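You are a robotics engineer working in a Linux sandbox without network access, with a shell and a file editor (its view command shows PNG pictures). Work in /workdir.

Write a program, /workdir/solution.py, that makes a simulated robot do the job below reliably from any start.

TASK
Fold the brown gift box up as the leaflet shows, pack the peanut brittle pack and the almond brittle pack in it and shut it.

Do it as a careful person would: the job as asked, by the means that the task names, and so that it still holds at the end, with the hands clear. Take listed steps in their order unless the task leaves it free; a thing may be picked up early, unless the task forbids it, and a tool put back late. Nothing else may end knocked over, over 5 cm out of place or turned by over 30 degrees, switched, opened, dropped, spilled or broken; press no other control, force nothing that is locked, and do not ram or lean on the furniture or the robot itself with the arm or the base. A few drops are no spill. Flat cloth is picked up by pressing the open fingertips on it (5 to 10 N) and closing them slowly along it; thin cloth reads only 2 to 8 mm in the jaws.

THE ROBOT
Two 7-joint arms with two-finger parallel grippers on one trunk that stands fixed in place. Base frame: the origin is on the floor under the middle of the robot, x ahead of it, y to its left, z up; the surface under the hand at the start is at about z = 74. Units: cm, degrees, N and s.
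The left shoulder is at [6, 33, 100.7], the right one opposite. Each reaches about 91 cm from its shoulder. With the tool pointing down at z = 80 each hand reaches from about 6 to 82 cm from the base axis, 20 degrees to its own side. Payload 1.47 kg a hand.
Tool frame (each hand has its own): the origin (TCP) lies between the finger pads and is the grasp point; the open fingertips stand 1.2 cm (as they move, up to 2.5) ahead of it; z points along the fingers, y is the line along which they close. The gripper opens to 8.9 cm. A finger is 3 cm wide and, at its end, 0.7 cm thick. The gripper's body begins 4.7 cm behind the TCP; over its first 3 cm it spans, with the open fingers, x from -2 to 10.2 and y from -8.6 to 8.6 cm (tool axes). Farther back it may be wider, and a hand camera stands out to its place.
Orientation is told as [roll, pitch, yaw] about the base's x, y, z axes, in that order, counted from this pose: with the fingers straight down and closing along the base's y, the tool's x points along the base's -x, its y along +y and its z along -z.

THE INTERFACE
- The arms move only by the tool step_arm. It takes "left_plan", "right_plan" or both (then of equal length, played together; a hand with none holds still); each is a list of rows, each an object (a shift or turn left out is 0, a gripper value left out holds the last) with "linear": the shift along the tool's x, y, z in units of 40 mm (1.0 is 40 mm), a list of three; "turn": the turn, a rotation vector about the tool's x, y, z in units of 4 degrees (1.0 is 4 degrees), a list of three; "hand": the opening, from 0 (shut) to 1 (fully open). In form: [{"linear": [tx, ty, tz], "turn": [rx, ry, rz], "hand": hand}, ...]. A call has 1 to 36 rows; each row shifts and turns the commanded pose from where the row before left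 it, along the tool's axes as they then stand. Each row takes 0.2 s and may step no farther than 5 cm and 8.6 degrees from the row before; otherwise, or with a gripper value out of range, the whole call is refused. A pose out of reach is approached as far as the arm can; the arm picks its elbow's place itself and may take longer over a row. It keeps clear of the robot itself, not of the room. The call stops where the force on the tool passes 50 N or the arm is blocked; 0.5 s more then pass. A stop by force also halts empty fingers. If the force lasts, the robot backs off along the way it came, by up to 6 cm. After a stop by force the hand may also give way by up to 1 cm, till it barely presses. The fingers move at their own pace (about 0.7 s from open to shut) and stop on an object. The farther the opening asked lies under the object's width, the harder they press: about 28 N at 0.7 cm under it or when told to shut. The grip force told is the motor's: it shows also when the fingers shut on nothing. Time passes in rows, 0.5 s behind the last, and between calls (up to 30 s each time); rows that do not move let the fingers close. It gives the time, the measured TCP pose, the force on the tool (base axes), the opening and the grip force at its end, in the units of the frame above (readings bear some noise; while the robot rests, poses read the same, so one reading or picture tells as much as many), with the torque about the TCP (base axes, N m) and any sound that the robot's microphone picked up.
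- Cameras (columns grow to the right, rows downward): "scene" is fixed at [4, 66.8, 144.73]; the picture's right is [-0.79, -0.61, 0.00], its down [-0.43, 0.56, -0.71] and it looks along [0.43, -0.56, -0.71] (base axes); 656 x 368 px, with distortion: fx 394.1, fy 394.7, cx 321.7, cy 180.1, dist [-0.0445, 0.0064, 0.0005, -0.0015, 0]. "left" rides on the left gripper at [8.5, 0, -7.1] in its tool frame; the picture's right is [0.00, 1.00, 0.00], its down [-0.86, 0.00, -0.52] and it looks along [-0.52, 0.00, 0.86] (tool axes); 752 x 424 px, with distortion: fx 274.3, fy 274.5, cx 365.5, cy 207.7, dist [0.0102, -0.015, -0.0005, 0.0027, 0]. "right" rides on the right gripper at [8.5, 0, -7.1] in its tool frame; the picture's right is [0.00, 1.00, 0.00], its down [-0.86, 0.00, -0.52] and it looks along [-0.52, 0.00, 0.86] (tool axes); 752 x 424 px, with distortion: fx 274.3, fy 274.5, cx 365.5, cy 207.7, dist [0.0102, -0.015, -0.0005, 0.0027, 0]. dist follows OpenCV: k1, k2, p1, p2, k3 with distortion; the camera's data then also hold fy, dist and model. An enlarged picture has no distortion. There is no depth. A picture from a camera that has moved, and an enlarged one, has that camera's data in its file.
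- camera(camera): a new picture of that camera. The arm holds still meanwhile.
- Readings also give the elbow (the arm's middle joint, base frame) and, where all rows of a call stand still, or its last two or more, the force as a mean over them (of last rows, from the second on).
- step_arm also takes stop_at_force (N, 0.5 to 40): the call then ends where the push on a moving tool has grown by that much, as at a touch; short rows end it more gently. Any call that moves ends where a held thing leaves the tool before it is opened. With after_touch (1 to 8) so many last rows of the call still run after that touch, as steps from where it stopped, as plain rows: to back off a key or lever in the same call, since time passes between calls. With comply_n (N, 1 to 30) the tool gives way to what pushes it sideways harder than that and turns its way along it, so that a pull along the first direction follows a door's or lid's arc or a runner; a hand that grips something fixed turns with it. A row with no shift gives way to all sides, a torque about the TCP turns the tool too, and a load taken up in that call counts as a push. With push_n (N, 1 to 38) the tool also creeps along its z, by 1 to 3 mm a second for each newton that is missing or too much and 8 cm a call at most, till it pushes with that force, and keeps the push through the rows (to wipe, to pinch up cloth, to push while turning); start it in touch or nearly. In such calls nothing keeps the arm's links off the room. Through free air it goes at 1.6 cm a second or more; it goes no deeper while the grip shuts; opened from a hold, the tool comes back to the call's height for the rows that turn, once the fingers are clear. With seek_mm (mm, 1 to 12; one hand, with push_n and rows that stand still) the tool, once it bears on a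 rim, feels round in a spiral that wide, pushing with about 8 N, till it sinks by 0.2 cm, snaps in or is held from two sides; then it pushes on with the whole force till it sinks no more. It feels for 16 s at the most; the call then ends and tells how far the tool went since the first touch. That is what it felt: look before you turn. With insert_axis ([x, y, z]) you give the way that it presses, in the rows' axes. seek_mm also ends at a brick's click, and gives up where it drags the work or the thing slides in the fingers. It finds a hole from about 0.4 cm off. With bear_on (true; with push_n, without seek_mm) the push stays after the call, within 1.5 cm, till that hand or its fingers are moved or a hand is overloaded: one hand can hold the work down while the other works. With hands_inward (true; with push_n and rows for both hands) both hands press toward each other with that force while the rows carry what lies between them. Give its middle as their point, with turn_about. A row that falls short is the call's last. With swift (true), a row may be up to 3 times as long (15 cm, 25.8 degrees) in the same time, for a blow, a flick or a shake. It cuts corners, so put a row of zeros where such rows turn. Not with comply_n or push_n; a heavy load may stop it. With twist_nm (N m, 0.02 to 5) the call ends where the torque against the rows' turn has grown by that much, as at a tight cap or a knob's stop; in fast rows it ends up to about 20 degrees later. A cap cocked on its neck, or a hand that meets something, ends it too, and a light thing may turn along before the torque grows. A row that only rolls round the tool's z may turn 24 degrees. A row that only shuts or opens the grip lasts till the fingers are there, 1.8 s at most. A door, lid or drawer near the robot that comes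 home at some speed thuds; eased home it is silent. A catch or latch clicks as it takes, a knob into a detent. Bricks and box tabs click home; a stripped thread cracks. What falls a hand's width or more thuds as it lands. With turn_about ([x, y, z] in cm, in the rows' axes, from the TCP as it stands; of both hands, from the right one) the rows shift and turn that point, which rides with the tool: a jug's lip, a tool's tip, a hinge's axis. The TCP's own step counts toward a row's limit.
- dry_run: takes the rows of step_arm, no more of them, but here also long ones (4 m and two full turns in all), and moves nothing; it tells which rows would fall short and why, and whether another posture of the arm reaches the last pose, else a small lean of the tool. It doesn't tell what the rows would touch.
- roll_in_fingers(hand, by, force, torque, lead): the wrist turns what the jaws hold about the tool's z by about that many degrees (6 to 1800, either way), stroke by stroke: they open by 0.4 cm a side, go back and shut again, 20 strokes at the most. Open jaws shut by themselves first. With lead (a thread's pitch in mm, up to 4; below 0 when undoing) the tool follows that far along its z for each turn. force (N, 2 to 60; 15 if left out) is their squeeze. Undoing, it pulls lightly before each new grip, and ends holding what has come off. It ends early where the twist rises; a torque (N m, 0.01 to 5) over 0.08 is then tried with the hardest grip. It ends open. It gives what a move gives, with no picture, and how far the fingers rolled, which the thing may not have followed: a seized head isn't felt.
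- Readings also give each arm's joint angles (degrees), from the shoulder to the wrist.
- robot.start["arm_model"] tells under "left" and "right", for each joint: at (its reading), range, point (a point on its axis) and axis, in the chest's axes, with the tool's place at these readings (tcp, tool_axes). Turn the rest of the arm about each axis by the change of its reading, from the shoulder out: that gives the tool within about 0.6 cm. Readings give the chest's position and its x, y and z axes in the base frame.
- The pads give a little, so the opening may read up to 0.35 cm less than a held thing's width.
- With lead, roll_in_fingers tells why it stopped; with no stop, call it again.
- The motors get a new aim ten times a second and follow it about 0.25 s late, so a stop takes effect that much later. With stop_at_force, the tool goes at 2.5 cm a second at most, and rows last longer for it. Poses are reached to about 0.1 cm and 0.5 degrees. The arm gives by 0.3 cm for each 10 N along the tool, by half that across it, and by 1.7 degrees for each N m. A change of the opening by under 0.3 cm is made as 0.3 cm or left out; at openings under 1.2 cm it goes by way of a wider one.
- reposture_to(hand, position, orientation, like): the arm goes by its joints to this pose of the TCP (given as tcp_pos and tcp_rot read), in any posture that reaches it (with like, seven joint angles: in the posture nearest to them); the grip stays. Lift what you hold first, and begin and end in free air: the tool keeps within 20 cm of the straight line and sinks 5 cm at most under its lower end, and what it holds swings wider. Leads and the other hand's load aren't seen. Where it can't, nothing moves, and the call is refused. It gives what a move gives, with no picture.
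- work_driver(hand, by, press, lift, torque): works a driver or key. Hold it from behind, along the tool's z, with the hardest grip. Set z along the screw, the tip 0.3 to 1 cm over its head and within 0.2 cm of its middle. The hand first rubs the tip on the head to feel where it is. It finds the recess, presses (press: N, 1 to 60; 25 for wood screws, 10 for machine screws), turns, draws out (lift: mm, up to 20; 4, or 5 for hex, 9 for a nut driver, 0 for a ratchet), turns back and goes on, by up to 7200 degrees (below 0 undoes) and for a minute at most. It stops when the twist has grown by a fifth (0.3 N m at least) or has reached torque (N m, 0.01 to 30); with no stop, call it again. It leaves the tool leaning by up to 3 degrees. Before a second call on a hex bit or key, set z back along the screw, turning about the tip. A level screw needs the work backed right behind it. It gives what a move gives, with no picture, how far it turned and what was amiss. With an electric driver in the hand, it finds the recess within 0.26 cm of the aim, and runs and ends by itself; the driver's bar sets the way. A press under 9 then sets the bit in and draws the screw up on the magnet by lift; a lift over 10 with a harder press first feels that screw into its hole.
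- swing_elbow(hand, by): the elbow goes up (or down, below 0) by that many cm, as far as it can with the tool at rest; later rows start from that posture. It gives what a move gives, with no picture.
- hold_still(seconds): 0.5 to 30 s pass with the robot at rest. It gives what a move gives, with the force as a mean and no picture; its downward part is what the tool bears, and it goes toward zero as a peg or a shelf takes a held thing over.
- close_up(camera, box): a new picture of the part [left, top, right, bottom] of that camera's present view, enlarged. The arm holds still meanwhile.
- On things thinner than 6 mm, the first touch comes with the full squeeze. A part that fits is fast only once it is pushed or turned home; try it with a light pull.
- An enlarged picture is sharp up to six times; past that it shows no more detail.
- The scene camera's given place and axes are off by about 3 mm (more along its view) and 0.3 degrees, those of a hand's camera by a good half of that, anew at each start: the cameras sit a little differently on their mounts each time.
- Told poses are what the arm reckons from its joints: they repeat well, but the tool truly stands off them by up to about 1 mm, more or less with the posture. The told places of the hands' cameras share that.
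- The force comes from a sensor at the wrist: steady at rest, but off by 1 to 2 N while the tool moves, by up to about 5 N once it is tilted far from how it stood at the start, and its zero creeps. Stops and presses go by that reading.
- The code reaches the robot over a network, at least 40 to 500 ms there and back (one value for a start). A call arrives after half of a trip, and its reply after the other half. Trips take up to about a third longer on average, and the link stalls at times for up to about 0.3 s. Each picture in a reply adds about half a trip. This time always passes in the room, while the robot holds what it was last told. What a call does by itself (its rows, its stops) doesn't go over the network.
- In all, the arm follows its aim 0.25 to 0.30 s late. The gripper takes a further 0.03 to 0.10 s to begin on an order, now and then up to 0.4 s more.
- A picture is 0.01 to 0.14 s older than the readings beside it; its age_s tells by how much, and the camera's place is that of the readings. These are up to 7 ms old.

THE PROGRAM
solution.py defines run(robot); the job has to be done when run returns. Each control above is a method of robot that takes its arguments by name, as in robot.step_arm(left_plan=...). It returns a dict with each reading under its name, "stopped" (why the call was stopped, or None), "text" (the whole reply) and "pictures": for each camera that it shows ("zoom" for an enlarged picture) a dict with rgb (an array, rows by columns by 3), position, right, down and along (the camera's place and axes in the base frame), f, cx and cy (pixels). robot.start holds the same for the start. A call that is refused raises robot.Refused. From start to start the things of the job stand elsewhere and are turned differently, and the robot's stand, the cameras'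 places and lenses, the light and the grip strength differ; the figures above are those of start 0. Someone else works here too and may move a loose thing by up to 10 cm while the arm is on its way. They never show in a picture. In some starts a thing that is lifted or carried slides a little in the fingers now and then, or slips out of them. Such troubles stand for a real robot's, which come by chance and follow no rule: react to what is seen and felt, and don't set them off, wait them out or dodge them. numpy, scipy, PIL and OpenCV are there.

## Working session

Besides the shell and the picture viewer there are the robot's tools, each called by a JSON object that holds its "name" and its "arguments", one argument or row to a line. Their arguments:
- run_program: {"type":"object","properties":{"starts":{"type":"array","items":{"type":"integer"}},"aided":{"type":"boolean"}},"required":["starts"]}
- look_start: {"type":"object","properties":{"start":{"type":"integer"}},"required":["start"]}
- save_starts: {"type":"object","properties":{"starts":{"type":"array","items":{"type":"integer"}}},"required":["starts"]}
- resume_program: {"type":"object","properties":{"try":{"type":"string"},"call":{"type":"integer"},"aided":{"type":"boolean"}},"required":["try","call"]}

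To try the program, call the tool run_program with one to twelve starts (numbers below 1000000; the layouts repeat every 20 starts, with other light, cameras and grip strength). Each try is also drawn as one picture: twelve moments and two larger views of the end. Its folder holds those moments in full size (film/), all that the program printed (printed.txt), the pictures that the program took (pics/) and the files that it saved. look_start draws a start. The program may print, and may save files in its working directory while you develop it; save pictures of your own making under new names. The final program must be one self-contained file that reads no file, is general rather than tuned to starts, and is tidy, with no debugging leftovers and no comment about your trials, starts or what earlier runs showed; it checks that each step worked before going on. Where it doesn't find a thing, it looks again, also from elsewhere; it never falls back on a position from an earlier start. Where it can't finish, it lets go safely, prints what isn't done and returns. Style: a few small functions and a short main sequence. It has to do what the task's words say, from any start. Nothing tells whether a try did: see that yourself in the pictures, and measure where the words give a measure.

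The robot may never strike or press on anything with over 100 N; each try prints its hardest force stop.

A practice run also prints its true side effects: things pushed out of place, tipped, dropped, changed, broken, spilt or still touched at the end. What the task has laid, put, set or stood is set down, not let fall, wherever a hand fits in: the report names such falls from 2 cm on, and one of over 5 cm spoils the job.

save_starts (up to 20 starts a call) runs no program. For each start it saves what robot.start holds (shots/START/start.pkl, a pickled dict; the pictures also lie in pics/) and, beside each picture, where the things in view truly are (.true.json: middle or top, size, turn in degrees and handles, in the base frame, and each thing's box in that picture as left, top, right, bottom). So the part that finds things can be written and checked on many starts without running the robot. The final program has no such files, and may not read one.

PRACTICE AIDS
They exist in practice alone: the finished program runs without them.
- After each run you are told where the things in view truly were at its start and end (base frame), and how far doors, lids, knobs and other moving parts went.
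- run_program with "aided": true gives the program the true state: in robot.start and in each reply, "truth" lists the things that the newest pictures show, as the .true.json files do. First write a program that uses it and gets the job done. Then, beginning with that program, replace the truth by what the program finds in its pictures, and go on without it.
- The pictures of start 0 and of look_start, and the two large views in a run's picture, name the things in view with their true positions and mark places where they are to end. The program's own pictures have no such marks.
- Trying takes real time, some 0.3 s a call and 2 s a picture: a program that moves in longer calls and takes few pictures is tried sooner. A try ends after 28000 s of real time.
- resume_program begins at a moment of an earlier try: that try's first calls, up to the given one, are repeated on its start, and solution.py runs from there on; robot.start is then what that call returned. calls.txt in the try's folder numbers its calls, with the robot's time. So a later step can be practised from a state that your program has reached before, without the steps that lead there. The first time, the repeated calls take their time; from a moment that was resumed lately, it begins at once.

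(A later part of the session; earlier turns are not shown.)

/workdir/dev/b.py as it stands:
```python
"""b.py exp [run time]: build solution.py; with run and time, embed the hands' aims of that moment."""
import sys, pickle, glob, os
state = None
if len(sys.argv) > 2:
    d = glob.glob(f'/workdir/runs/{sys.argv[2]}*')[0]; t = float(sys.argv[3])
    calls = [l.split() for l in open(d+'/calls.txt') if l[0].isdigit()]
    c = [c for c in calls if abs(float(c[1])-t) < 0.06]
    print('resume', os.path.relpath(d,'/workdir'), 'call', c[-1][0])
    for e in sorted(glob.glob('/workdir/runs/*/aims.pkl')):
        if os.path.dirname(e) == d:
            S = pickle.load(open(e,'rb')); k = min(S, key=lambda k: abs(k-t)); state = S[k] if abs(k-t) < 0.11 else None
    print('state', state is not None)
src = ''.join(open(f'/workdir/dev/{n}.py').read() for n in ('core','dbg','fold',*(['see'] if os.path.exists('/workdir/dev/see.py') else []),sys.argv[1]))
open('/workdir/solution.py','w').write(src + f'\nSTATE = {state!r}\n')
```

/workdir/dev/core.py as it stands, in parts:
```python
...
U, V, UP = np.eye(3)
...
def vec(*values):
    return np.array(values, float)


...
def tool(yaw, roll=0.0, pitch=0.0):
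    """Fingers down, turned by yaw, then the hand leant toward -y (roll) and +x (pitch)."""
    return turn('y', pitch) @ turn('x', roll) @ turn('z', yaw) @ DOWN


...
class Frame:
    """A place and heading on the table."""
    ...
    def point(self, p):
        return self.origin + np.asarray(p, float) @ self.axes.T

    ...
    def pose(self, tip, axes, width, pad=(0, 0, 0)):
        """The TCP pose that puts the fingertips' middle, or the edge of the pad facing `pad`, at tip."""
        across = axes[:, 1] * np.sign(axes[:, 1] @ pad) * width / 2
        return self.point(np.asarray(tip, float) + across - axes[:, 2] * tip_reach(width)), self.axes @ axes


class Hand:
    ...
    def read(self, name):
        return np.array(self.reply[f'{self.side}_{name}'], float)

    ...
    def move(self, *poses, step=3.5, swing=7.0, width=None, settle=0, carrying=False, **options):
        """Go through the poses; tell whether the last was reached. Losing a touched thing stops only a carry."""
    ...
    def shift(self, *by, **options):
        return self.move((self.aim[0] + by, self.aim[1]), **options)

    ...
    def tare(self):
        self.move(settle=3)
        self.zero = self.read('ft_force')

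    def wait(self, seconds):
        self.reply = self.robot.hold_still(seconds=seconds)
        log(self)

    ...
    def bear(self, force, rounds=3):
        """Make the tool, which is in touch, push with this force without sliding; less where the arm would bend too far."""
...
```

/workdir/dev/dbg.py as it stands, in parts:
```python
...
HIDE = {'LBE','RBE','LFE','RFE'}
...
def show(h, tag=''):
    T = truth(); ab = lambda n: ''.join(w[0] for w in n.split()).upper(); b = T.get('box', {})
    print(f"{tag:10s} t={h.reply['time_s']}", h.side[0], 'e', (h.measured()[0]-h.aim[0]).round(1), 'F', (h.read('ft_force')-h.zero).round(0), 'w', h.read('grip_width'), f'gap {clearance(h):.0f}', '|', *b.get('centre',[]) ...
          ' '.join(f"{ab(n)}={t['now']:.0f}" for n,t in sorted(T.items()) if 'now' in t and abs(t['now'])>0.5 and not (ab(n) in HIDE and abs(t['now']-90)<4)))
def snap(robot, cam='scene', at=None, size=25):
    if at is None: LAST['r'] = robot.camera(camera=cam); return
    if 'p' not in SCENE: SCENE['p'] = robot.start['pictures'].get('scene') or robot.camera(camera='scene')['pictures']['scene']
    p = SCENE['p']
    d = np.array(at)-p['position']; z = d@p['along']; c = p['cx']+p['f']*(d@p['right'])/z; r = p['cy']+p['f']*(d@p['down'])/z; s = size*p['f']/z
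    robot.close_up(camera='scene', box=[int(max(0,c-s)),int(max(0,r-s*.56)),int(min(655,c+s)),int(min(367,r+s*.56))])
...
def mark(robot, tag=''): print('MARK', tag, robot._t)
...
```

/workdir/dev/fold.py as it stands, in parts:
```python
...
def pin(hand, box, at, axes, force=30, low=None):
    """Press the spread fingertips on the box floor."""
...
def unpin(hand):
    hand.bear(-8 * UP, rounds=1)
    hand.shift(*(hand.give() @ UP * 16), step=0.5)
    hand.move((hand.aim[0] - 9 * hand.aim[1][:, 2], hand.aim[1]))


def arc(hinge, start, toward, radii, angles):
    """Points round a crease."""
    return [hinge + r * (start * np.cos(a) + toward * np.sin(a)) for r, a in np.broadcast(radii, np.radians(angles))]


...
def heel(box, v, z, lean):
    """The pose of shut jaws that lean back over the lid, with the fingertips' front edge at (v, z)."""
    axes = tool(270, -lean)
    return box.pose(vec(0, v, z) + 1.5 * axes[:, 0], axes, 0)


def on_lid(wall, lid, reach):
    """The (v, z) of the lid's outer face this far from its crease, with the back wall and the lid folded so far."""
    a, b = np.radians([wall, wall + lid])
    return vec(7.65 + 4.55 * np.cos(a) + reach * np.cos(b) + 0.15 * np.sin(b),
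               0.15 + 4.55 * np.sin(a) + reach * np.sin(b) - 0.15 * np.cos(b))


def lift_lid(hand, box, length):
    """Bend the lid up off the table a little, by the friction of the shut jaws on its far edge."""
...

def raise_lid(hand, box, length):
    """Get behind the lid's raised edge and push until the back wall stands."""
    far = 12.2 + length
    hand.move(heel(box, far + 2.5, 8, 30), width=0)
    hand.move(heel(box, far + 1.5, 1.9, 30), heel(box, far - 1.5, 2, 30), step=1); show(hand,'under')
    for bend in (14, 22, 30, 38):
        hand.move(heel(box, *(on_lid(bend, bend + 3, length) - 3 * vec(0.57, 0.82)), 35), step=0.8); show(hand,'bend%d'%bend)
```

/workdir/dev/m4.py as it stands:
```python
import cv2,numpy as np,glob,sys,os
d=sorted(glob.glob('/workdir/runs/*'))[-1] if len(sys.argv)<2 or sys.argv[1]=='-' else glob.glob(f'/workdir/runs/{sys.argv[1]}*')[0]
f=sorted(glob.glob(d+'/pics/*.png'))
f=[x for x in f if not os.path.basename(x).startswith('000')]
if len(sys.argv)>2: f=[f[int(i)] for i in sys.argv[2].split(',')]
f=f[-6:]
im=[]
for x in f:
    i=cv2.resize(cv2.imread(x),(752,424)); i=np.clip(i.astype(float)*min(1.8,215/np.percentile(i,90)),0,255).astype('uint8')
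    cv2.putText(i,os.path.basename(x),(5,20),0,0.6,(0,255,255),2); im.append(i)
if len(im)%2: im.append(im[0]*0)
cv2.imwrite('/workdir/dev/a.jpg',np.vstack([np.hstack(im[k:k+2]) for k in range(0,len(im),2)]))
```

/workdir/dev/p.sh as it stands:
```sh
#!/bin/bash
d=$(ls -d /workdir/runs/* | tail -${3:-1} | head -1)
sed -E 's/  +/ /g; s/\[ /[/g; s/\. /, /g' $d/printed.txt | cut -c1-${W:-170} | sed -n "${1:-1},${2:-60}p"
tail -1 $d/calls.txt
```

```bash
cd /workdir; dev/p.sh 1 22; python3 dev/m4.py
```

```text
table t=474.8 l e [0, 0.1 0.1] F [-1, 0, 3.] w 0.0 gap 27 | 45.8 12.3 74.2 0.0 LLW=100 LF=102 RLW=100
edge t=482.7 l e [-0, 0.2 0.1] F [-1, 4, 3.] w 0.0 gap 26 | 45.8 12.3 74.2 0.0 LLW=100 LF=102 RLW=100
slack [-0.1 -0.11]
bend5 t=483.7 l e [-0, 0.2 -0.1] F [1, 4, -0.] w 0.0 gap 26 | 45.8 12.3 74.2 0.0 BW=2 LLW=100 L=2 LF=102 RLW=100
bend10 t=484.7 l e [-0, 0.2 -0.1] F [0, 4, 0.] w 0.0 gap 26 | 45.8 12.3 74.2 0.0 BW=4 LLW=100 L=4 LF=102 RLW=100
bend15 t=485.7 l e [-0, 0.2 -0.1] F [1, 4, 0.] w 0.0 gap 26 | 45.8 12.3 74.2 0.0 BW=6 LLW=100 L=6 LF=102 RLW=100
bend20 t=486.7 l e [-0.1 0.3 -0, ] F [0, 6, 1.] w 0.0 gap 26 | 45.8 12.3 74.1 0.0 BW=8 LLW=100 L=9 LF=102 RLW=100
bend25 t=487.6 l e [-0.1 0.4 -0, ] F [-1, 8, 1.] w 0.0 gap 26 | 45.8 12.3 74.1 0.0 BW=8 LLW=100 L=13 LF=102 RLW=100
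bend30 t=488.6 l e [-0.1 0.4 0.1] F [-0, 9, 3.] w 0.0 gap 25 | 45.8 12.3 74.1 0.0 BW=9 LLW=100 L=17 LF=102 RLW=100
bend35 t=489.6 l e [-0.1 0.3 0.1] F [-0, 7, 3.] w 0.0 gap 25 | 45.8 12.3 74.1 0.0 BW=4 LLW=100 L=29 LF=102 RLW=100
bend40 t=490.6 l e [-0.1 0.3 0.1] F [-1, 6, 3.] w 0.0 gap 24 | 45.8 12.3 74.1 0.0 BW=2 LLW=100 L=35 LF=102 RLW=100
off t=492.4 l e [0, 0.1 -0.1] F [0, 0, 0.] w 0.0 gap 30 | 45.8 12.3 74.2 0.0 LLW=100 L=8 LF=102 RLW=100
under t=497.1 l e [0.2 0.9 0.2] F [0, 13, 2.] w 0.0 gap 35 | 45.9 12.0 74.1 0.0 LLW=100 L=9 LF=102 RLW=100
bend14 t=498.9 l e [0, 0, -0.] F [-0, 1, -0.] w 0.0 gap 32 | 45.9 11.8 74.1 0.0 BW=7 LLW=100 L=24 LF=102 RLW=100
bend22 t=500.6 l e [0, -0, -0.] F [-0, 1, -1.] w 0.0 gap 29 | 45.9 11.8 74.2 0.0 BW=14 LLW=100 L=33 LF=102 RLW=100
bend30 t=502.4 l e [-0, -0.1 -0, ] F [0, 1, -0.] w 0.0 gap 26 | 45.9 11.8 74.1 0.0 BW=24 LLW=100 L=40 LF=102 RLW=100
bend38 t=504.2 l e [-0, -0, -0.1] F [1, 1, -0.] w 0.0 gap 23 | 45.9 11.8 74.1 0.0 BW=35 LLW=100 L=48 LF=102 RLW=100
MARK 504.2
50,35 t=506.0 l e [0, 0.1 -0, ] F [0, 2, 1.] w 0.0 gap 21 | 45.9 11.8 74.1 0.0 BW=34 LLW=100 L=54 LF=102 RLW=100
70,28 t=507.8 l e [0, -0, -0.1] F [0, 2, 1.] w 0.0 gap 18 | 45.9 11.8 74.1 0.0 BW=31 LLW=100 L=79 LF=102 RLW=100
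88,25 t=509.4 l e [0, 0.1 0.1] F [-1, 4, 3.] w 0.0 gap 16 | 45.9 11.8 74.1 0.0 BW=48 LBE=137 LLW=102 L=78 LF=102 RBE=138 RLW=101
91,35 t=510.6 l e [-0, 0.1 -0, ] F [-1, 2, 3.] w 0.0 gap 14 | 45.9 11.8 74.1 0.0 BW=52 LBE=150 LLW=112 L=84 LF=102 RBE=150 RLW=111
335 518.2 s close_up
```

```bash
cd /workdir; python3 - <<'E'
s=open('dev/fold.py').read()
i=s.index('def raise_lid')
s=s[:i]+'''def raise_lid(hand, box, length):
    """Get behind the lid's raised edge and push until the back wall stands."""
    far = 12.2 + length
    hand.move(heel(box, far + 2.5, 8, 25), width=0)
    hand.move(heel(box, far + 1.5, 1.5, 25), heel(box, far - 0.5, 1.5, 25), step=1); show(hand,'under')
    for wall, lid, lean in [(6, 14, 35), (14, 22, 40), (24, 30, 45)]:
        hand.move(heel(box, *(on_lid(wall, lid, length) - 3 * vec(0.6, 0.8)), lean), step=0.8, swing=4); show(hand,'bend%d'%wall)
    for wall, lid, reach, lean in [(32, 32, length - 4, 48), (40, 30, 6, 48), (55, 25, 3.5, 45), (72, 20, 3, 35), (90, 12, 3, 25)]:
        hand.move(heel(box, *on_lid(wall, lid, reach), lean), step=0.8, swing=4); show(hand,'%d,%d'%(wall,lid))
'''
open('dev/fold.py','w').write(s)
E
cat > dev/e2.py <<'E'
def test(robot, L, R):
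    HIDE.update({'LS','RS','FW','WT','IW'})
    box = Frame(45.8,12.3,0)
    unpin(R); show(R,'unpin')
    R.move(box.pose((0,8,14), tool(90,25), 6), box.pose((0,-8.3,13), tool(90,25), 6))
    pin(R, box, (0,-8.3), tool(90,25), 20, 4.5); show(R,'rim')
    mark(robot)
    lift_lid(L, box, 17.9)
    mark(robot)
    raise_lid(L, box, 17.9)
    L.wait(2); show(L,'held')
    snap(robot, at=box.point((0,5,8)), size=25)
    mark(robot)
    L.move(heel(box, 10, 7.5, 40), heel(box, 16, 9, 45), heel(box, 28, 12, 40), step=1.2); show(L,'away')
    L.wait(1); show(L,'rest')
    snap(robot, at=box.point((0,5,8)), size=25)
    mark(robot)
E
python3 dev/b.py e2 047 335.8
```

```text
resume runs/047_start4 call 204
state True
```

{"name": "resume_program", "arguments": {
  "try": "runs/047_start4",
  "call": 204,
  "aided": true
}}

```text
start 4: the program ran to its end; ended at 410 s after 55 calls; force stops 0; side effects: gift box front is still touched; gift box roll is still touched; picture: runs/055_start4/film.png
truly, at the start (base frame, cm): brown gift box middle [48.0, 19.1, 74.1], turned 3.0 degrees; peanut brittle pack middle [43.7, -24.6, 75.7], turned 22.0 degrees; brown gift box inside top [48.0, 19.2, 74.3], turned 3.0 degrees; almond brittle pack middle [52.4, -21.2, 75.7], turned 22.0 degrees; brittle board middle [48.1, -22.9, 74.4], turned 22.0 degrees; brown gift box left side middle [37.1, 18.5, 74.1], turned to 0.0 degrees (shut 90.0, open 0.0); brown gift box front wall middle [48.5, 9.2, 74.1], turned to -0.0 degrees (shut 90.0, open 0.0); brown gift box left front ear middle [37.6, 8.4, 74.1], turned to -0.0 degrees (shut 90.0, open 0.0); brown gift box wall top middle [48.6, 6.6, 74.1], turned to -0.0 degrees (shut 90.0, open 0.0); brown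 gift box back wall middle [47.5, 29.0, 74.1], turned to -0.0 degrees (shut 90.0, open 0.0); brown gift box left back ear middle [36.6, 28.4, 74.1], turned to 0.0 degrees (shut 90.0, open 0.0); brown gift box inner wall middle [48.8, 4.0, 74.1], turned to 0.0 degrees (shut 90.0, open 0.0); brown gift box right side middle [58.9, 19.6, 74.1], turned to 0.0 degrees (shut 90.0, open 0.0); brown gift box right front ear middle [59.4, 9.5, 74.1], turned to -0.0 degrees (shut 90.0, open 0.0); brown gift box right back ear middle [58.4, 29.5, 74.1], turned to 0.0 degrees (shut 90.0, open 0.0); brown gift box lid middle [47.0, 38.4, 74.1], turned to 0.0 degrees (shut 90.0, open 0.0)
truly, at the end (base frame, cm): brown gift box middle [45.8, 12.1, 74.2], turned 0.0 degrees; peanut brittle pack middle [43.7, -24.6, 75.7], turned 22.0 degrees; brown gift box wall top middle [45.8, 4.8, 78.6], turned to 92.0 degrees (shut 90.0, open 0.0); brown gift box front wall middle [45.8, 4.4, 76.4], turned to 89.4 degrees (shut 90.0, open 0.0); brown gift box inner wall middle [45.8, 5.2, 76.4], turned to 87.1 degrees (shut 90.0, open 0.0); brown gift box lid flap middle [45.9, 32.5, 88.0], turned to 1.3 degrees (shut 90.0, open 0.0); brown gift box left side middle [37.2, 12.1, 76.4], turned to 89.6 degrees (shut 90.0, open 0.0); brown gift box right side middle [54.5, 12.1, 76.4], turned to 89.5 degrees (shut 90.0, open 0.0); brown gift box lid middle [45.9, 28.0, 80.3], turned to 59.2 degrees (shut 90.0, open 0.0); brown gift box left back ear middle [39.7, 19.5, 76.4], turned to 89.5 degrees (shut 90.0, open 0.0); brown gift box right back ear middle [52.0, 19.5, 76.4], turned to 89.5 degrees (shut 90.0, open 0.0); brown gift box left lid wing middle [36.0, 28.1, 80.6], turned to 0.1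 degrees (shut 90.0, open 0.0); brown gift box right lid wing middle [55.8, 28.1, 80.6], turned to 0.1 degrees (shut 90.0, open 0.0); brown gift box back wall middle [45.9, 22.1, 74.2], turned to -0.0 degrees (shut 90.0, open 0.0); brittle board middle [48.1, -22.9, 74.4], turned 22.0 degrees
truly, parts that move: brown gift box left side turns from 90 (shut) to 0 (open) degrees: 0 at the start, 0 to 89.6 on the way, 89.6 at the end; brown gift box front wall turns from 90 (shut) to 0 (open) degrees: -0 at the start, -0 to 89.4 on the way, 89.4 at the end; brown gift box left front ear turns from 90 (shut) to 0 (open) degrees: -0 at the start, -0 to -0 on the way, -0 at the end; brown gift box wall top turns from 90 (shut) to 0 (open) degrees: -0 at the start, -0 to 92 on the way, 92 at the end; brown gift box back wall turns from 90 (shut) to 0 (open) degrees: -0 at the start, -0.2 to 14.5 on the way, -0 at the end; brown gift box left back ear turns from 90 (shut) to 0 (open) degrees: 0 at the start, 0 to 89.5 on the way, 89.5 at the end; brown gift box inner wall turns from 90 (shut) to 0 (open) degrees: 0 at the start, 0 to 87.1 on the way, 87.1 at the end; brown gift box right side turns from 90 (shut) to 0 (open) degrees: 0 at the start, 0 to 89.6 on the way, 89.5 at the end
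  t=353.4 r e [0.6 0.2 1.4] F [-0. -0. 20.] w 6.16 gap 30 | 45.8 12.2 74.2 0.0  
MARK  353.4
table      t=362.8 l e [ 0.  -0.   0.1] F [1. 0. 2.] w 0.0 gap 30 | 45.8 12.2 74.2 0.0  
edge       t=373.0 l e [-0.   0.3  0.1] F [0. 6. 2.] w 0.0 gap 29 | 45.8 12.2 74.2 0.0  
slack [-0.4  -0.11]
bend5      t=374.2 l e [-0.1  0.3 -0.1] F [-0.  7.  0.] w 0.0 gap 29 | 45.8 12.1 74.2 0.0  BW=1 L=2
bend10     t=375.4 l e [-0.1  0.3 -0.1] F [-0.  7.  0.] w 0.0 gap 29 | 45.8 12.1 74.2 0.0  BW=3 L=5
bend15     t=376.6 l e [-0.1  0.4 -0. ] F [-0.  8.  1.] w 0.0 gap 29 | 45.8 12.1 74.1 0.0  BW=5 L=8
bend20     t=377.8 l e [-0.1  0.5  0. ] F [-0.  8.  2.] w 0.0 gap 29 | 45.8 12.1 74.1 0.0  BW=6 L=11 LF=1
bend25     t=378.9 l e [-0.1  0.5  0.1] F [-1. 10.  3.] w 0.0 gap 28 | 45.8 12.1 74.1 0.0  BW=7 L=15 LF=3
bend30     t=380.1 l e [-0.1  0.4  0.1] F [-0.  9.  4.] w 0.0 gap 28 | 45.8 12.1 74.1 0.0  BW=2 L=26 LF=3
bend35     t=381.3 l e [-0.   0.4  0.1] F [0. 7. 4.] w 0.0 gap 27 | 45.8 12.1 74.1 0.0  L=33 LF=3
bend40     t=382.5 l e [-0.1  0.4  0.2] F [-2.  8.  5.] w 0.0 gap 27 | 45.8 12.1 74.1 0.0  L=39 LF=3
off        t=384.5 l e [ 0.   0.1 -0. ] F [ 0. -0.  0.] w 0.0 gap 33 | 45.8 12.1 74.2 0.0  L=9 LF=1
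MARK  384.5
under      t=388.1 l e [-0. -0.  0.] F [-0.  0.  0.] w 0.0 gap 36 | 45.8 12.1 74.2 0.0  L=9 LF=1
bend6      t=389.5 l e [ 0.  -0.   0.1] F [-0.  0. -0.] w 0.0 gap 36 | 45.8 12.1 74.2 0.0  BW=2 L=18 LF=1
bend14     t=391.5 l e [-0.   0.   0.1] F [-0.  0. -0.] w 0.0 gap 34 | 45.8 12.1 74.3 0.0 1 BW=7 L=27 LF=1
bend24     t=393.6 l e [-0.   0.   0.1] F [-0.  1. -0.] w 0.0 gap 31 | 45.8 12.1 74.6 0.0 3 BW=13 L=37 LF=1
32,32      t=395.0 l e [-0.  -0.   0.1] F [-0.  1.  0.] w 0.0 gap 28 | 45.8 12.1 74.4 0.0 2 BW=14 L=49 LF=1
40,30      t=397.6 l e [-0.  0. -0.] F [-1.  2.  0.] w 0.0 gap 22 | 45.8 12.1 74.2 0.0  BW=8 L=73 LF=1
55,25      t=399.0 l e [-0.   0.1  0. ] F [0. 1. 1.] w 0.0 gap 20 | 45.8 12.1 74.2 0.0  BW=7 L=92 LF=1
72,20      t=400.2 l e [-0.   0.1 -0.1] F [ 0.  2. -0.] w 0.0 gap 18 | 45.8 12.1 74.2 0.0 1 BW=10 L=104 LF=1
90,12      t=401.4 l e [ 0.   0.1 -0. ] F [-1.  1.  0.] w 0.0 gap 16 | 45.8 12.1 74.2 0.0  BW=10 L=116 LF=1
held       t=403.9 l e [0.1 0.1 0. ] F [-0.  1.  0.] w 0.0 gap 16 | 45.8 12.1 74.2 0.0  BW=10 L=116 LF=1
MARK  403.9
away       t=408.7 l e [-0.   0.1 -0.1] F [-0. -0.  0.] w 0.0 gap 37 | 45.8 12.1 74.2 0.0  L=59 LF=1
rest       t=410.3 l e [-0.   0.  -0.1] F [-0. -0.  0.] w 0.0 gap 37 | 45.8 12.1 74.2 0.0  L=59 LF=1
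MARK  410.3
```

```bash
cd /workdir; dev/p.sh 1 18; python3 dev/m4.py
```

```text
 !! 339.3 right stopped in row 4 (right hand): the held thing left the tool; the comma []
unpin t=341.6 r e [-0, 0, -0.] F [0, 0, 0.] w 5.91 gap 15 | 45.8 12.2 74.2 0.0 
rim t=353.4 r e [0.6 0.2 1.4] F [-0, -0, 20.] w 6.16 gap 30 | 45.8 12.2 74.2 0.0 
MARK 353.4
table t=362.8 l e [0, -0, 0.1] F [1, 0, 2.] w 0.0 gap 30 | 45.8 12.2 74.2 0.0 
edge t=373.0 l e [-0, 0.3 0.1] F [0, 6, 2.] w 0.0 gap 29 | 45.8 12.2 74.2 0.0 
slack [-0.4 -0.11]
bend5 t=374.2 l e [-0.1 0.3 -0.1] F [-0, 7, 0.] w 0.0 gap 29 | 45.8 12.1 74.2 0.0 BW=1 L=2
bend10 t=375.4 l e [-0.1 0.3 -0.1] F [-0, 7, 0.] w 0.0 gap 29 | 45.8 12.1 74.2 0.0 BW=3 L=5
bend15 t=376.6 l e [-0.1 0.4 -0, ] F [-0, 8, 1.] w 0.0 gap 29 | 45.8 12.1 74.1 0.0 BW=5 L=8
bend20 t=377.8 l e [-0.1 0.5 0, ] F [-0, 8, 2.] w 0.0 gap 29 | 45.8 12.1 74.1 0.0 BW=6 L=11 LF=1
bend25 t=378.9 l e [-0.1 0.5 0.1] F [-1, 10, 3.] w 0.0 gap 28 | 45.8 12.1 74.1 0.0 BW=7 L=15 LF=3
bend30 t=380.1 l e [-0.1 0.4 0.1] F [-0, 9, 4.] w 0.0 gap 28 | 45.8 12.1 74.1 0.0 BW=2 L=26 LF=3
bend35 t=381.3 l e [-0, 0.4 0.1] F [0, 7, 4.] w 0.0 gap 27 | 45.8 12.1 74.1 0.0 L=33 LF=3
bend40 t=382.5 l e [-0.1 0.4 0.2] F [-2, 8, 5.] w 0.0 gap 27 | 45.8 12.1 74.1 0.0 L=39 LF=3
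off t=384.5 l e [0, 0.1 -0, ] F [0, -0, 0.] w 0.0 gap 33 | 45.8 12.1 74.2 0.0 L=9 LF=1
MARK 384.5
under t=388.1 l e [-0, -0, 0.] F [-0, 0, 0.] w 0.0 gap 36 | 45.8 12.1 74.2 0.0 L=9 LF=1
259 410.3 s close_up
```

```bash
cd /workdir; python3 - <<'E'
s=open('dev/fold.py').read()
i=s.index('def raise_lid')
s=s[:i]+'''def raise_lid(hand, box, length):
    """Get behind the lid's raised edge and push it up, sliding outward so that the back wall is what bends."""
    far = 12.2 + length
    hand.move(heel(box, far + 2.5, 8, 25), width=0)
    hand.move(heel(box, far + 1.5, 1.5, 25), heel(box, far - 1.5, 1.5, 25), heel(box, far - 4, 2, 35), step=1, swing=4); show(hand,'under')
    angles = np.arange(15, 106, 10)
    for a, p in zip(angles, arc(7.65 * V, V, UP, length + 0.6 + angles / 70, angles)):
        hand.move(heel(box, *p[1:], 35), step=1); show(hand,'polar%d'%a)
'''
open('dev/fold.py','w').write(s)
E
cat > dev/e2.py <<'E'
def test(robot, L, R):
    HIDE.update({'LS','RS','FW','WT','IW'})
    box = Frame(45.8,12.1,0)
    raise_lid(L, box, 17.9)
    L.wait(2); show(L,'held')
    snap(robot, at=box.point((0,5,8)), size=25)
    mark(robot)
    L.move(heel(box, 16, 19, 35), heel(box, 28, 15, 35), step=1.5); show(L,'away')
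    L.wait(1); show(L,'rest')
    snap(robot, at=box.point((0,5,8)), size=25)
    mark(robot)
E
python3 dev/b.py e2 055 384.5
```

```text
resume runs/055_start4 call 243
state True
```

{"name": "resume_program", "arguments": {
  "try": "runs/055_start4",
  "call": 243,
  "aided": true
}}

```text
start 4: the program ran to its end; ended at 411 s after 18 calls; force stops 0; side effects: gift box front is still touched; gift box roll is still touched; picture: runs/056_start4/film.png
truly, at the start (base frame, cm): brown gift box middle [48.0, 19.1, 74.1], turned 3.0 degrees; peanut brittle pack middle [43.7, -24.6, 75.7], turned 22.0 degrees; brown gift box inside top [48.0, 19.2, 74.3], turned 3.0 degrees; almond brittle pack middle [52.4, -21.2, 75.7], turned 22.0 degrees; brittle board middle [48.1, -22.9, 74.4], turned 22.0 degrees; brown gift box left side middle [37.1, 18.5, 74.1], turned to 0.0 degrees (shut 90.0, open 0.0); brown gift box front wall middle [48.5, 9.2, 74.1], turned to -0.0 degrees (shut 90.0, open 0.0); brown gift box left front ear middle [37.6, 8.4, 74.1], turned to -0.0 degrees (shut 90.0, open 0.0); brown gift box wall top middle [48.6, 6.6, 74.1], turned to -0.0 degrees (shut 90.0, open 0.0); brown gift box back wall middle [47.5, 29.0, 74.1], turned to -0.0 degrees (shut 90.0, open 0.0); brown gift box left back ear middle [36.6, 28.4, 74.1], turned to 0.0 degrees (shut 90.0, open 0.0); brown gift box inner wall middle [48.8, 4.0, 74.1], turned to 0.0 degrees (shut 90.0, open 0.0); brown gift box right side middle [58.9, 19.6, 74.1], turned to 0.0 degrees (shut 90.0, open 0.0); brown gift box right front ear middle [59.4, 9.5, 74.1], turned to -0.0 degrees (shut 90.0, open 0.0); brown gift box right back ear middle [58.4, 29.5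, 74.1], turned to 0.0 degrees (shut 90.0, open 0.0); brown gift box lid middle [47.0, 38.4, 74.1], turned to 0.0 degrees (shut 90.0, open 0.0)
truly, at the end (base frame, cm): brown gift box middle [45.9, 12.2, 74.2], turned 0.0 degrees; peanut brittle pack middle [43.7, -24.6, 75.7], turned 22.0 degrees; brown gift box wall top middle [45.8, 4.8, 78.6], turned to 92.0 degrees (shut 90.0, open 0.0); brown gift box front wall middle [45.8, 4.5, 76.4], turned to 89.4 degrees (shut 90.0, open 0.0); brown gift box inner wall middle [45.8, 5.2, 76.4], turned to 87.1 degrees (shut 90.0, open 0.0); brown gift box right front ear middle [51.6, 4.8, 76.4], turned to 89.6 degrees (shut 90.0, open 0.0); brown gift box lid flap middle [45.9, 33.5, 89.2], turned to 1.5 degrees (shut 90.0, open 0.0); brown gift box left side middle [37.2, 12.2, 76.4], turned to 89.6 degrees (shut 90.0, open 0.0); brown gift box right side middle [54.5, 12.1, 76.4], turned to 89.5 degrees (shut 90.0, open 0.0); brown gift box lid middle [45.9, 28.1, 82.1], turned to 22.5 degrees (shut 90.0, open 0.0); brown gift box left back ear middle [39.8, 19.5, 76.4], turned to 89.5 degrees (shut 90.0, open 0.0); brown gift box right back ear middle [52.0, 19.5, 76.4], turned to 89.5 degrees (shut 90.0, open 0.0); brown gift box left lid wing middle [36.0, 28.3, 82.3], turned to 0.1 degrees (shut 90.0, open 0.0); brown gift box right lid wing middle [55.8, 28.3, 82.3], turned to 0.1 degrees (shut 90.0, open 0.0); brown gift box back wall middle [45.9, 21.8, 75.3], turned to 29.9 degrees (shut 90.0, open 0.0); brittle board middle [48.1, -22.9, 74.4], turned 22.0 degrees
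truly, parts that move: brown gift box left side turns from 90 (shut) to 0 (open) degrees: 0 at the start, 0 to 89.6 on the way, 89.6 at the end; brown gift box front wall turns from 90 (shut) to 0 (open) degrees: -0 at the start, -0 to 89.4 on the way, 89.4 at the end; brown gift box left front ear turns from 90 (shut) to 0 (open) degrees: -0 at the start, -0 to -0 on the way, -0 at the end; brown gift box wall top turns from 90 (shut) to 0 (open) degrees: -0 at the start, -0 to 92 on the way, 92 at the end; brown gift box back wall turns from 90 (shut) to 0 (open) degrees: -0 at the start, -0.2 to 67 on the way, 29.9 at the end; brown gift box left back ear turns from 90 (shut) to 0 (open) degrees: 0 at the start, 0 to 89.5 on the way, 89.5 at the end; brown gift box inner wall turns from 90 (shut) to 0 (open) degrees: 0 at the start, 0 to 87.1 on the way, 87.1 at the end; brown gift box right side turns from 90 (shut) to 0 (open) degrees: 0 at the start, 0 to 89.6 on the way, 89.5 at the end
under      t=388.9 l e [-0.  0.  0.] F [0. 0. 0.] w 0.0 gap 35 | 45.8 12.1 74.2 0.0  BW=1 L=18 LF=1
polar15    t=390.1 l e [-0. -0.  0.] F [-0. -0. -0.] w 0.0 gap 34 | 45.8 12.1 74.2 0.0  BW=5 L=22 LF=1
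polar25    t=391.4 l e [ 0. -0.  0.] F [-0.  0. -0.] w 0.0 gap 33 | 45.8 12.1 74.4 0.0 2 BW=7 L=25 LF=1
polar35    t=392.8 l e [-0.  0.  0.] F [-0.  0. -1.] w 0.0 gap 32 | 45.8 12.1 74.4 0.0 2 BW=10 L=31 LF=1
polar45    t=394.2 l e [-0.1 -0.   0.1] F [-0.  0. -0.] w 0.0 gap 31 | 45.8 12.1 74.6 0.0 3 BW=13 L=35 LF=2
polar55    t=395.6 l e [-0.  0. -0.] F [ 0.  1. -0.] w 0.0 gap 29 | 45.8 12.1 74.7 0.0 4 BW=18 L=40 LF=2
polar65    t=397.0 l e [-0.   0.1 -0. ] F [ 0.  1. -0.] w 0.0 gap 26 | 45.8 12.1 74.8 0.0 5 BW=25 L=43 LF=2
polar75    t=398.4 l e [-0.   0.1  0. ] F [ 0.  1. -0.] w 0.0 gap 23 | 45.9 12.1 74.7 0.0 4 BW=35 L=45 LF=2
polar85    t=399.8 l e [-0.  0.  0.] F [-0.  1. -0.] w 0.0 gap 20 | 45.9 12.1 74.6 0.0 4 BW=45 L=46 LF=2
polar95    t=401.1 l e [-0.1  0.  -0. ] F [ 0.  1. -0.] w 0.0 gap 17 | 45.9 12.1 74.6 0.0 4 BW=56 L=46 LF=2
polar105   t=402.5 l e [-0.1 -0.   0. ] F [-0.  0.  0.] w 0.0 gap 13 | 45.9 12.1 74.6 0.0 3 BW=67 L=46 LF=2
held       t=405.1 l e [-0.  0.  0.] F [-0.  1.  0.] w 0.0 gap 13 | 45.9 12.2 74.5 0.0 3 BW=67 L=46 LF=2
MARK  405.1
away       t=409.6 l e [-0.   0.1 -0.1] F [-0. -0.  0.] w 0.0 gap 37 | 45.9 12.2 74.2 0.0  BW=30 L=22 LF=2
rest       t=411.2 l e [-0.1  0.1 -0.1] F [-0. -0.  0.] w 0.0 gap 37 | 45.9 12.2 74.2 0.0  BW=30 L=22 LF=2
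MARK  411.2
```

```bash
cd /workdir; cat > dev/e2.py <<'E'
def test(robot, L, R):
    HIDE.update({'LS','RS','FW','WT','IW'})
    box = Frame(45.8,12.3,0)
    raise_lid(L, box, 14.35)
    L.wait(2); show(L,'held')
    L.move(heel(box, 14, 16, 35), heel(box, 27, 12, 35), step=1.5); show(L,'away')
    mark(robot)
    L.move(heel(box, 26, 5, 45), heel(box, 19, 4.6, 45), step=1.5); show(L,'low')
    for v in (17,15,13.5):
        L.move(heel(box, v, 4.7, 45), step=1); show(L,'v%.1f'%v)
    for b,l,r,lean in [(45,25,3.2,42),(60,25,3.4,36),(75,25,3.6,30),(88,28,3.8,25),(91,38,4,20),(91,48,4.2,20),(91,56,4.4,20),(91,63,4.6,18),(91,70,4.8,12),(91,76,5,8),(91,82,5.2,3),(91,87,5.4,0),(91,91,5.6,0)]:
        L.move(heel(box, *on_lid(b,l,r), lean), step=0.6, swing=3); show(L,'%d,%d'%(b,l))
        if l in (56,76,91): snap(robot, at=box.point((0,0,5)), size=22)
    mark(robot)
E
python3 dev/b.py e2 054 492.4
```

```text
resume runs/054_start4 call 313
state True
```

{"name": "resume_program", "arguments": {
  "try": "runs/054_start4",
  "call": 313,
  "aided": true
}}

```text
start 4: the program ran to its end; ended at 537 s after 35 calls; force stops 0; side effects: gift box front is still touched; gift box roll is still touched; gift box lid is still touched; picture: runs/057_start4/film.png
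truly, at the start (base frame, cm): brown gift box middle [48.0, 19.1, 74.1], turned 3.0 degrees; peanut brittle pack middle [43.7, -24.6, 75.7], turned 22.0 degrees; brown gift box inside top [48.0, 19.2, 74.3], turned 3.0 degrees; almond brittle pack middle [52.4, -21.2, 75.7], turned 22.0 degrees; brittle board middle [48.1, -22.9, 74.4], turned 22.0 degrees; brown gift box left side middle [37.1, 18.5, 74.1], turned to 0.0 degrees (shut 90.0, open 0.0); brown gift box front wall middle [48.5, 9.2, 74.1], turned to -0.0 degrees (shut 90.0, open 0.0); brown gift box left front ear middle [37.6, 8.4, 74.1], turned to -0.0 degrees (shut 90.0, open 0.0); brown gift box wall top middle [48.6, 6.6, 74.1], turned to -0.0 degrees (shut 90.0, open 0.0); brown gift box back wall middle [47.5, 29.0, 74.1], turned to -0.0 degrees (shut 90.0, open 0.0); brown gift box left back ear middle [36.6, 28.4, 74.1], turned to 0.0 degrees (shut 90.0, open 0.0); brown gift box inner wall middle [48.8, 4.0, 74.1], turned to 0.0 degrees (shut 90.0, open 0.0); brown gift box right side middle [58.9, 19.6, 74.1], turned to 0.0 degrees (shut 90.0, open 0.0); brown gift box right front ear middle [59.4, 9.5, 74.1], turned to -0.0 degrees (shut 90.0, open 0.0); brown gift box right back ear middle [58.4, 29.5, 74.1], turned to 0.0 degrees (shut 90.0, open 0.0); brown gift box lid middle [47.0, 38.4, 74.1], turned to 0.0 degrees (shut 90.0, open 0.0)
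truly, at the end (base frame, cm): brown gift box middle [45.8, 12.4, 74.1], turned 0.0 degrees; peanut brittle pack middle [43.7, -24.6, 75.7], turned 22.0 degrees; brown gift box wall top middle [45.8, 5.1, 78.6], turned to 91.9 degrees (shut 90.0, open 0.0); brown gift box lid middle [45.8, 12.9, 78.7], turned to 88.9 degrees (shut 90.0, open 0.0); brown gift box front wall middle [45.8, 4.7, 76.4], turned to 89.5 degrees (shut 90.0, open 0.0); brown gift box lid flap middle [45.8, 6.1, 77.0], turned to 101.5 degrees (shut 90.0, open 0.0); brown gift box inner wall middle [45.8, 5.5, 76.4], turned to 87.2 degrees (shut 90.0, open 0.0); brown gift box back wall middle [45.8, 20.1, 76.4], turned to 90.6 degrees (shut 90.0, open 0.0); brown gift box left back ear middle [39.7, 19.8, 76.4], turned to 90.1 degrees (shut 90.0, open 0.0); brown gift box right back ear middle [52.0, 19.7, 76.4], turned to 90.1 degrees (shut 90.0, open 0.0); brown gift box left lid wing middle [37.9, 12.6, 77.0], turned to 100.3 degrees (shut 90.0, open 0.0); brown gift box right lid wing middle [53.7, 12.5, 77.0], turned to 99.7 degrees (shut 90.0, open 0.0); brown gift box left side middle [37.1, 12.5, 76.4], turned to 89.5 degrees (shut 90.0, open 0.0); brown gift box right side middle [54.5, 12.4, 76.4], turned to 89.5 degrees (shut 90.0, open 0.0); brittle board middle [48.1, -22.9, 74.4], turned 22.0 degrees
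truly, parts that move: brown gift box left side turns from 90 (shut) to 0 (open) degrees: 0 at the start, 0 to 89.5 on the way, 89.5 at the end; brown gift box front wall turns from 90 (shut) to 0 (open) degrees: -0 at the start, -0 to 90.5 on the way, 89.5 at the end; brown gift box left front ear turns from 90 (shut) to 0 (open) degrees: -0 at the start, -0 to -0 on the way, -0 at the end; brown gift box wall top turns from 90 (shut) to 0 (open) degrees: -0 at the start, -0 to 91.9 on the way, 91.9 at the end; brown gift box back wall turns from 90 (shut) to 0 (open) degrees: -0 at the start, -0.2 to 90.6 on the way, 90.6 at the end; brown gift box left back ear turns from 90 (shut) to 0 (open) degrees: 0 at the start, 0 to 90.1 on the way, 90.1 at the end; brown gift box inner wall turns from 90 (shut) to 0 (open) degrees: 0 at the start, 0 to 87.2 on the way, 87.2 at the end; brown gift box right side turns from 90 (shut) to 0 (open) degrees: 0 at the start, 0 to 89.5 on the way, 89.5 at the end
0.0 2 BW=69 LLW=100 L=34 LF=102 RLW=100
polar105   t=509.1 l e [-0.  -0.   0.1] F [-0.  1.  0.] w 0.0 gap 13 | 45.8 12.4 74.4 0.0 2 BW=80 LLW=100 L=33 LF=102 RLW=100
held       t=511.7 l e [-0.   0.   0.1] F [-0.  1.  0.] w 0.0 gap 13 | 45.8 12.4 74.3 0.0 1 BW=82 LLW=100 L=32 LF=102 RLW=100
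away       t=515.8 l e [0.  0.  0.1] F [ 0. -0. -0.] w 0.0 gap 36 | 45.8 12.4 74.1 0.0  BW=37 LLW=100 L=16 LF=102 RLW=100
MARK  515.8
low        t=518.6 l e [-0.1 -0.   0.1] F [0. 0. 0.] w 0.0 gap 27 | 45.8 12.4 74.1 0.0  BW=37 LLW=100 L=16 LF=102 RLW=100
v17.0      t=519.8 l e [-0.  -0.1  0. ] F [ 0.  0. -0.] w 0.0 gap 26 | 45.8 12.4 74.2 0.0  BW=37 LLW=100 L=16 LF=102 RLW=100
v15.0      t=521.0 l e [-0.  -0.1  0.1] F [0. 0. 0.] w 0.0 gap 24 | 45.8 12.4 74.1 0.0  BW=37 LLW=100 L=16 LF=102 RLW=100
v13.5      t=521.9 l e [0.1 0.4 0.3] F [-3.  4.  6.] w 0.0 gap 22 | 45.8 12.4 74.1 0.0  BW=29 LLW=100 L=29 LF=102 RLW=100
45,25      t=523.3 l e [0.  0.3 0.1] F [-1.  4.  2.] w 0.0 gap 21 | 45.8 12.4 74.1 0.0  BW=49 LLW=100 L=13 LF=102 RLW=100
60,25      t=524.7 l e [0.  0.  0.1] F [ 0.  1. -0.] w 0.0 gap 19 | 45.8 12.4 74.2 0.0  BW=64 LLW=100 L=18 LF=102 RLW=100
75,25      t=526.1 l e [0.  0.  0.1] F [ 0.  1. -0.] w 0.0 gap 17 | 45.8 12.4 74.3 0.0 1 BW=77 LLW=100 L=20 LF=102 RLW=100
88,28      t=527.5 l e [0.1 0.  0.1] F [0. 2. 0.] w 0.0 gap 15 | 45.8 12.4 74.3 0.0 1 BW=90 LLW=100 L=22 LF=102 RLW=100
91,38      t=528.7 l e [0.  0.1 0.2] F [0. 4. 1.] w 0.0 gap 14 | 45.8 12.4 74.4 0.0 2 BW=91 LLW=100 L=38 LF=102 RLW=100
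91,48      t=529.7 l e [0.1 0.1 0.2] F [0. 3. 1.] w 0.0 gap 14 | 45.8 12.4 74.3 0.0 1 BW=91 LLW=100 L=47 LF=102 RLW=100
91,56      t=530.6 l e [0.  0.1 0.2] F [0. 3. 1.] w 0.0 gap 13 | 45.8 12.4 74.2 0.0  BW=91 LLW=100 L=55 LF=102 RLW=100
91,63      t=531.8 l e [0.  0.1 0.2] F [0. 3. 2.] w 0.0 gap 12 | 45.8 12.4 74.2 0.0  BW=91 LLW=100 L=61 LF=102 RLW=100
91,70      t=532.8 l e [-0.  -0.   0.1] F [-0.  2.  1.] w 0.0 gap 11 | 45.8 12.4 74.1 0.0  BW=91 LLW=100 L=69 LF=102 RLW=100
91,76      t=533.8 l e [0.  0.  0.2] F [0. 2. 2.] w 0.0 gap 9 | 45.8 12.4 74.1 0.0  BW=91 LLW=100 L=74 LF=102 RLW=100
91,82      t=534.9 l e [0.1 0.  0.2] F [-0.  1.  1.] w 0.0 gap 8 | 45.8 12.4 74.1 0.0  BW=90 LLW=100 L=80 LF=102 RLW=100
91,87      t=535.7 l e [-0.   0.   0.1] F [0. 1. 2.] w 0.0 gap 7 | 45.8 12.4 74.1 0.0  BW=90 LLW=100 L=85 LF=102 RLW=100
91,91      t=536.4 l e [0.  0.  0.2] F [-0.  1.  2.] w 0.0 gap 7 | 45.8 12.4 74.1 0.0  BW=91 LLW=100 L=89 LF=102 RLW=100
MARK  536.4
```

```bash
cd /workdir; dev/p.sh 1 14; python3 dev/m4.py
```

```text
under t=496.9 l e [0, -0, 0.] F [-0, 0, -0.] w 0.0 gap 31 | 45.8 12.3 74.2 0.0 BW=3 LLW=100 L=20 LF=102 RLW=100
polar15 t=497.9 l e [-0, 0, 0.] F [0, 0, -0.] w 0.0 gap 31 | 45.8 12.3 74.2 0.0 1 BW=6 LLW=100 L=21 LF=102 RLW=100
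polar25 t=499.6 l e [0, 0, 0.] F [0, 1, -1.] w 0.0 gap 30 | 45.8 12.3 74.4 0.0 2 BW=9 LLW=100 L=25 LF=102 RLW=100
polar35 t=500.8 l e [-0, 0, 0.] F [0, 1, -1.] w 0.0 gap 29 | 45.8 12.3 74.5 0.0 2 BW=12 LLW=100 L=30 LF=102 RLW=100
polar45 t=502.0 l e [-0, -0, -0.] F [0, 1, -1.] w 0.0 gap 28 | 45.8 12.3 74.6 0.0 3 BW=16 LLW=100 L=34 LF=102 RLW=100
polar55 t=503.2 l e [-0.1 0, 0, ] F [1, 1, -1.] w 0.0 gap 27 | 45.8 12.3 74.6 0.0 4 BW=25 LLW=100 L=35 LF=102 RLW=100
polar65 t=504.4 l e [-0, 0.1 0.1] F [1, 1, -1.] w 0.0 gap 25 | 45.8 12.4 74.6 0.0 4 BW=35 LLW=100 L=35 LF=102 RLW=100
polar75 t=505.5 l e [0, 0, 0.1] F [0, 1, -1.] w 0.0 gap 22 | 45.8 12.4 74.6 0.0 3 BW=47 LLW=100 L=35 LF=102 RLW=100
polar85 t=506.7 l e [-0, -0, 0.1] F [-0, 1, -1.] w 0.0 gap 19 | 45.8 12.4 74.5 0.0 3 BW=58 LLW=100 L=34 LF=102 RLW=100
polar95 t=507.9 l e [0, 0, 0.1] F [0, 1, -0.] w 0.0 gap 16 | 45.8 12.4 74.4 0.0 2 BW=69 LLW=100 L=34 LF=102 RLW=100
polar105 t=509.1 l e [-0, -0, 0.1] F [-0, 1, 0.] w 0.0 gap 13 | 45.8 12.4 74.4 0.0 2 BW=80 LLW=100 L=33 LF=102 RLW=100
held t=511.7 l e [-0, 0, 0.1] F [-0, 1, 0.] w 0.0 gap 13 | 45.8 12.4 74.3 0.0 1 BW=82 LLW=100 L=32 LF=102 RLW=100
away t=515.8 l e [0, 0, 0.1] F [0, -0, -0.] w 0.0 gap 36 | 45.8 12.4 74.1 0.0 BW=37 LLW=100 L=16 LF=102 RLW=100
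MARK 515.8
348 536.5 s close_up
```

View /workdir/dev/a.jpg

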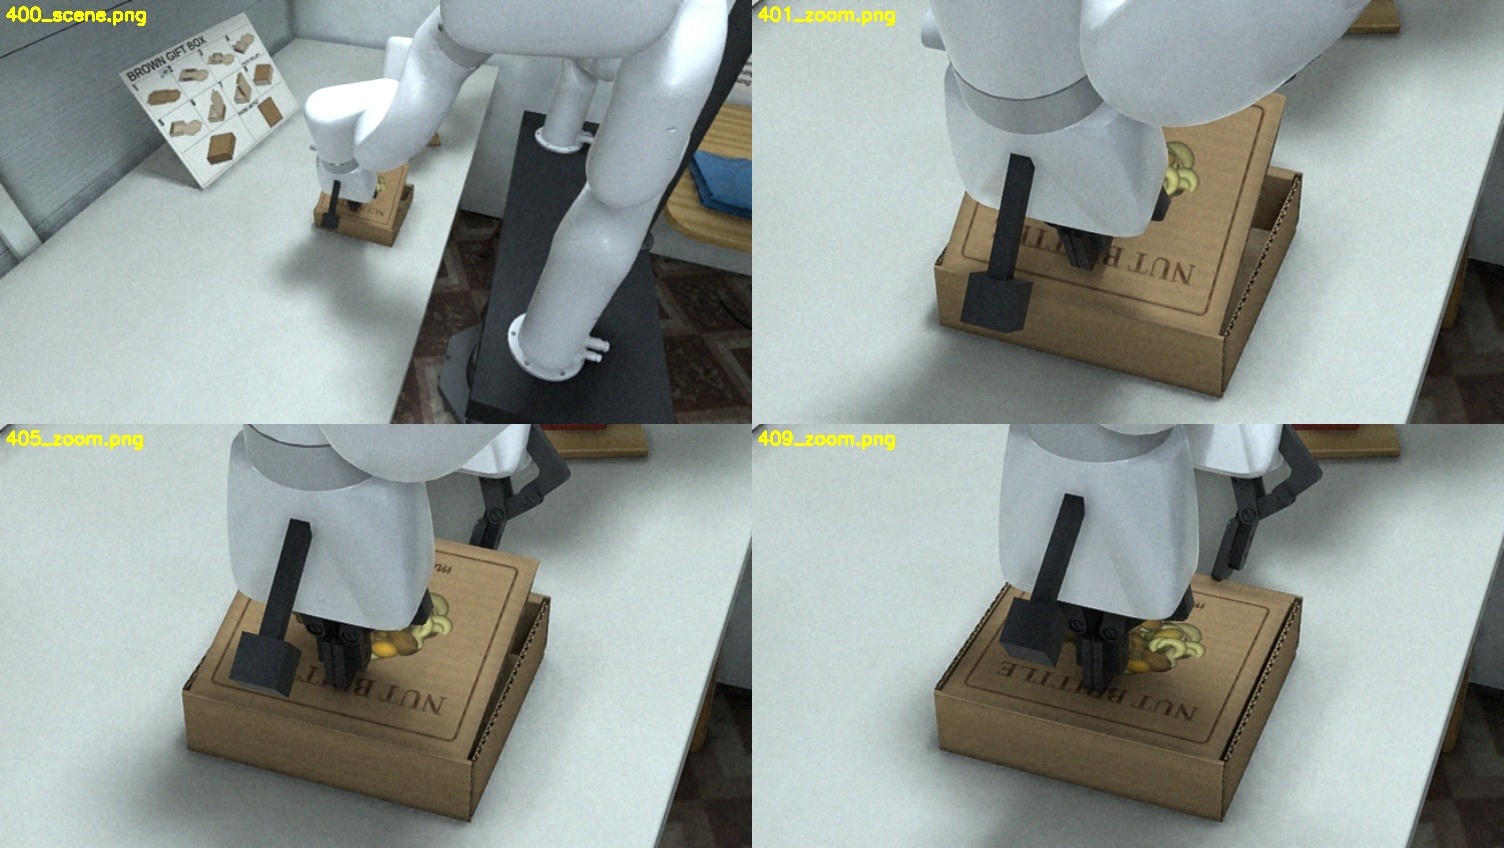

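```bash
cd /workdir; cat > dev/e2.py <<'E'
def test(robot, L, R):
    HIDE.update({'LS','RS','FW','WT','IW'})
    box = Frame(45.8,12.4,0)
    R.bear(-6*UP, rounds=1); R.shift(0,0,2.5, step=0.5); show(R,'up')
    R.move(box.pose((0,-5,7), tool(90,25), 6)); R.tare()
    R.move(box.pose((0,-5,5.8), tool(90,25), 6), step=0.4); show(R,'over')
    for i in range(7):
        R.shift(0,0,-0.15, settle=2); show(R,'press')
    L.shift(0,0,5, step=1); show(L,'L off')
    R.wait(3); show(R,'held')
    for i in range(4):
        R.shift(0,0,0.4, settle=2); show(R,'rise')
    R.shift(0,0,4, step=0.5); show(R,'off')
    R.wait(5); show(R,'rest')
    snap(robot, at=box.point((0,0,5)), size=22)
    mark(robot)
E
python3 dev/b.py e2 057 536.4
```

```text
resume runs/057_start4 call 347
state True
```

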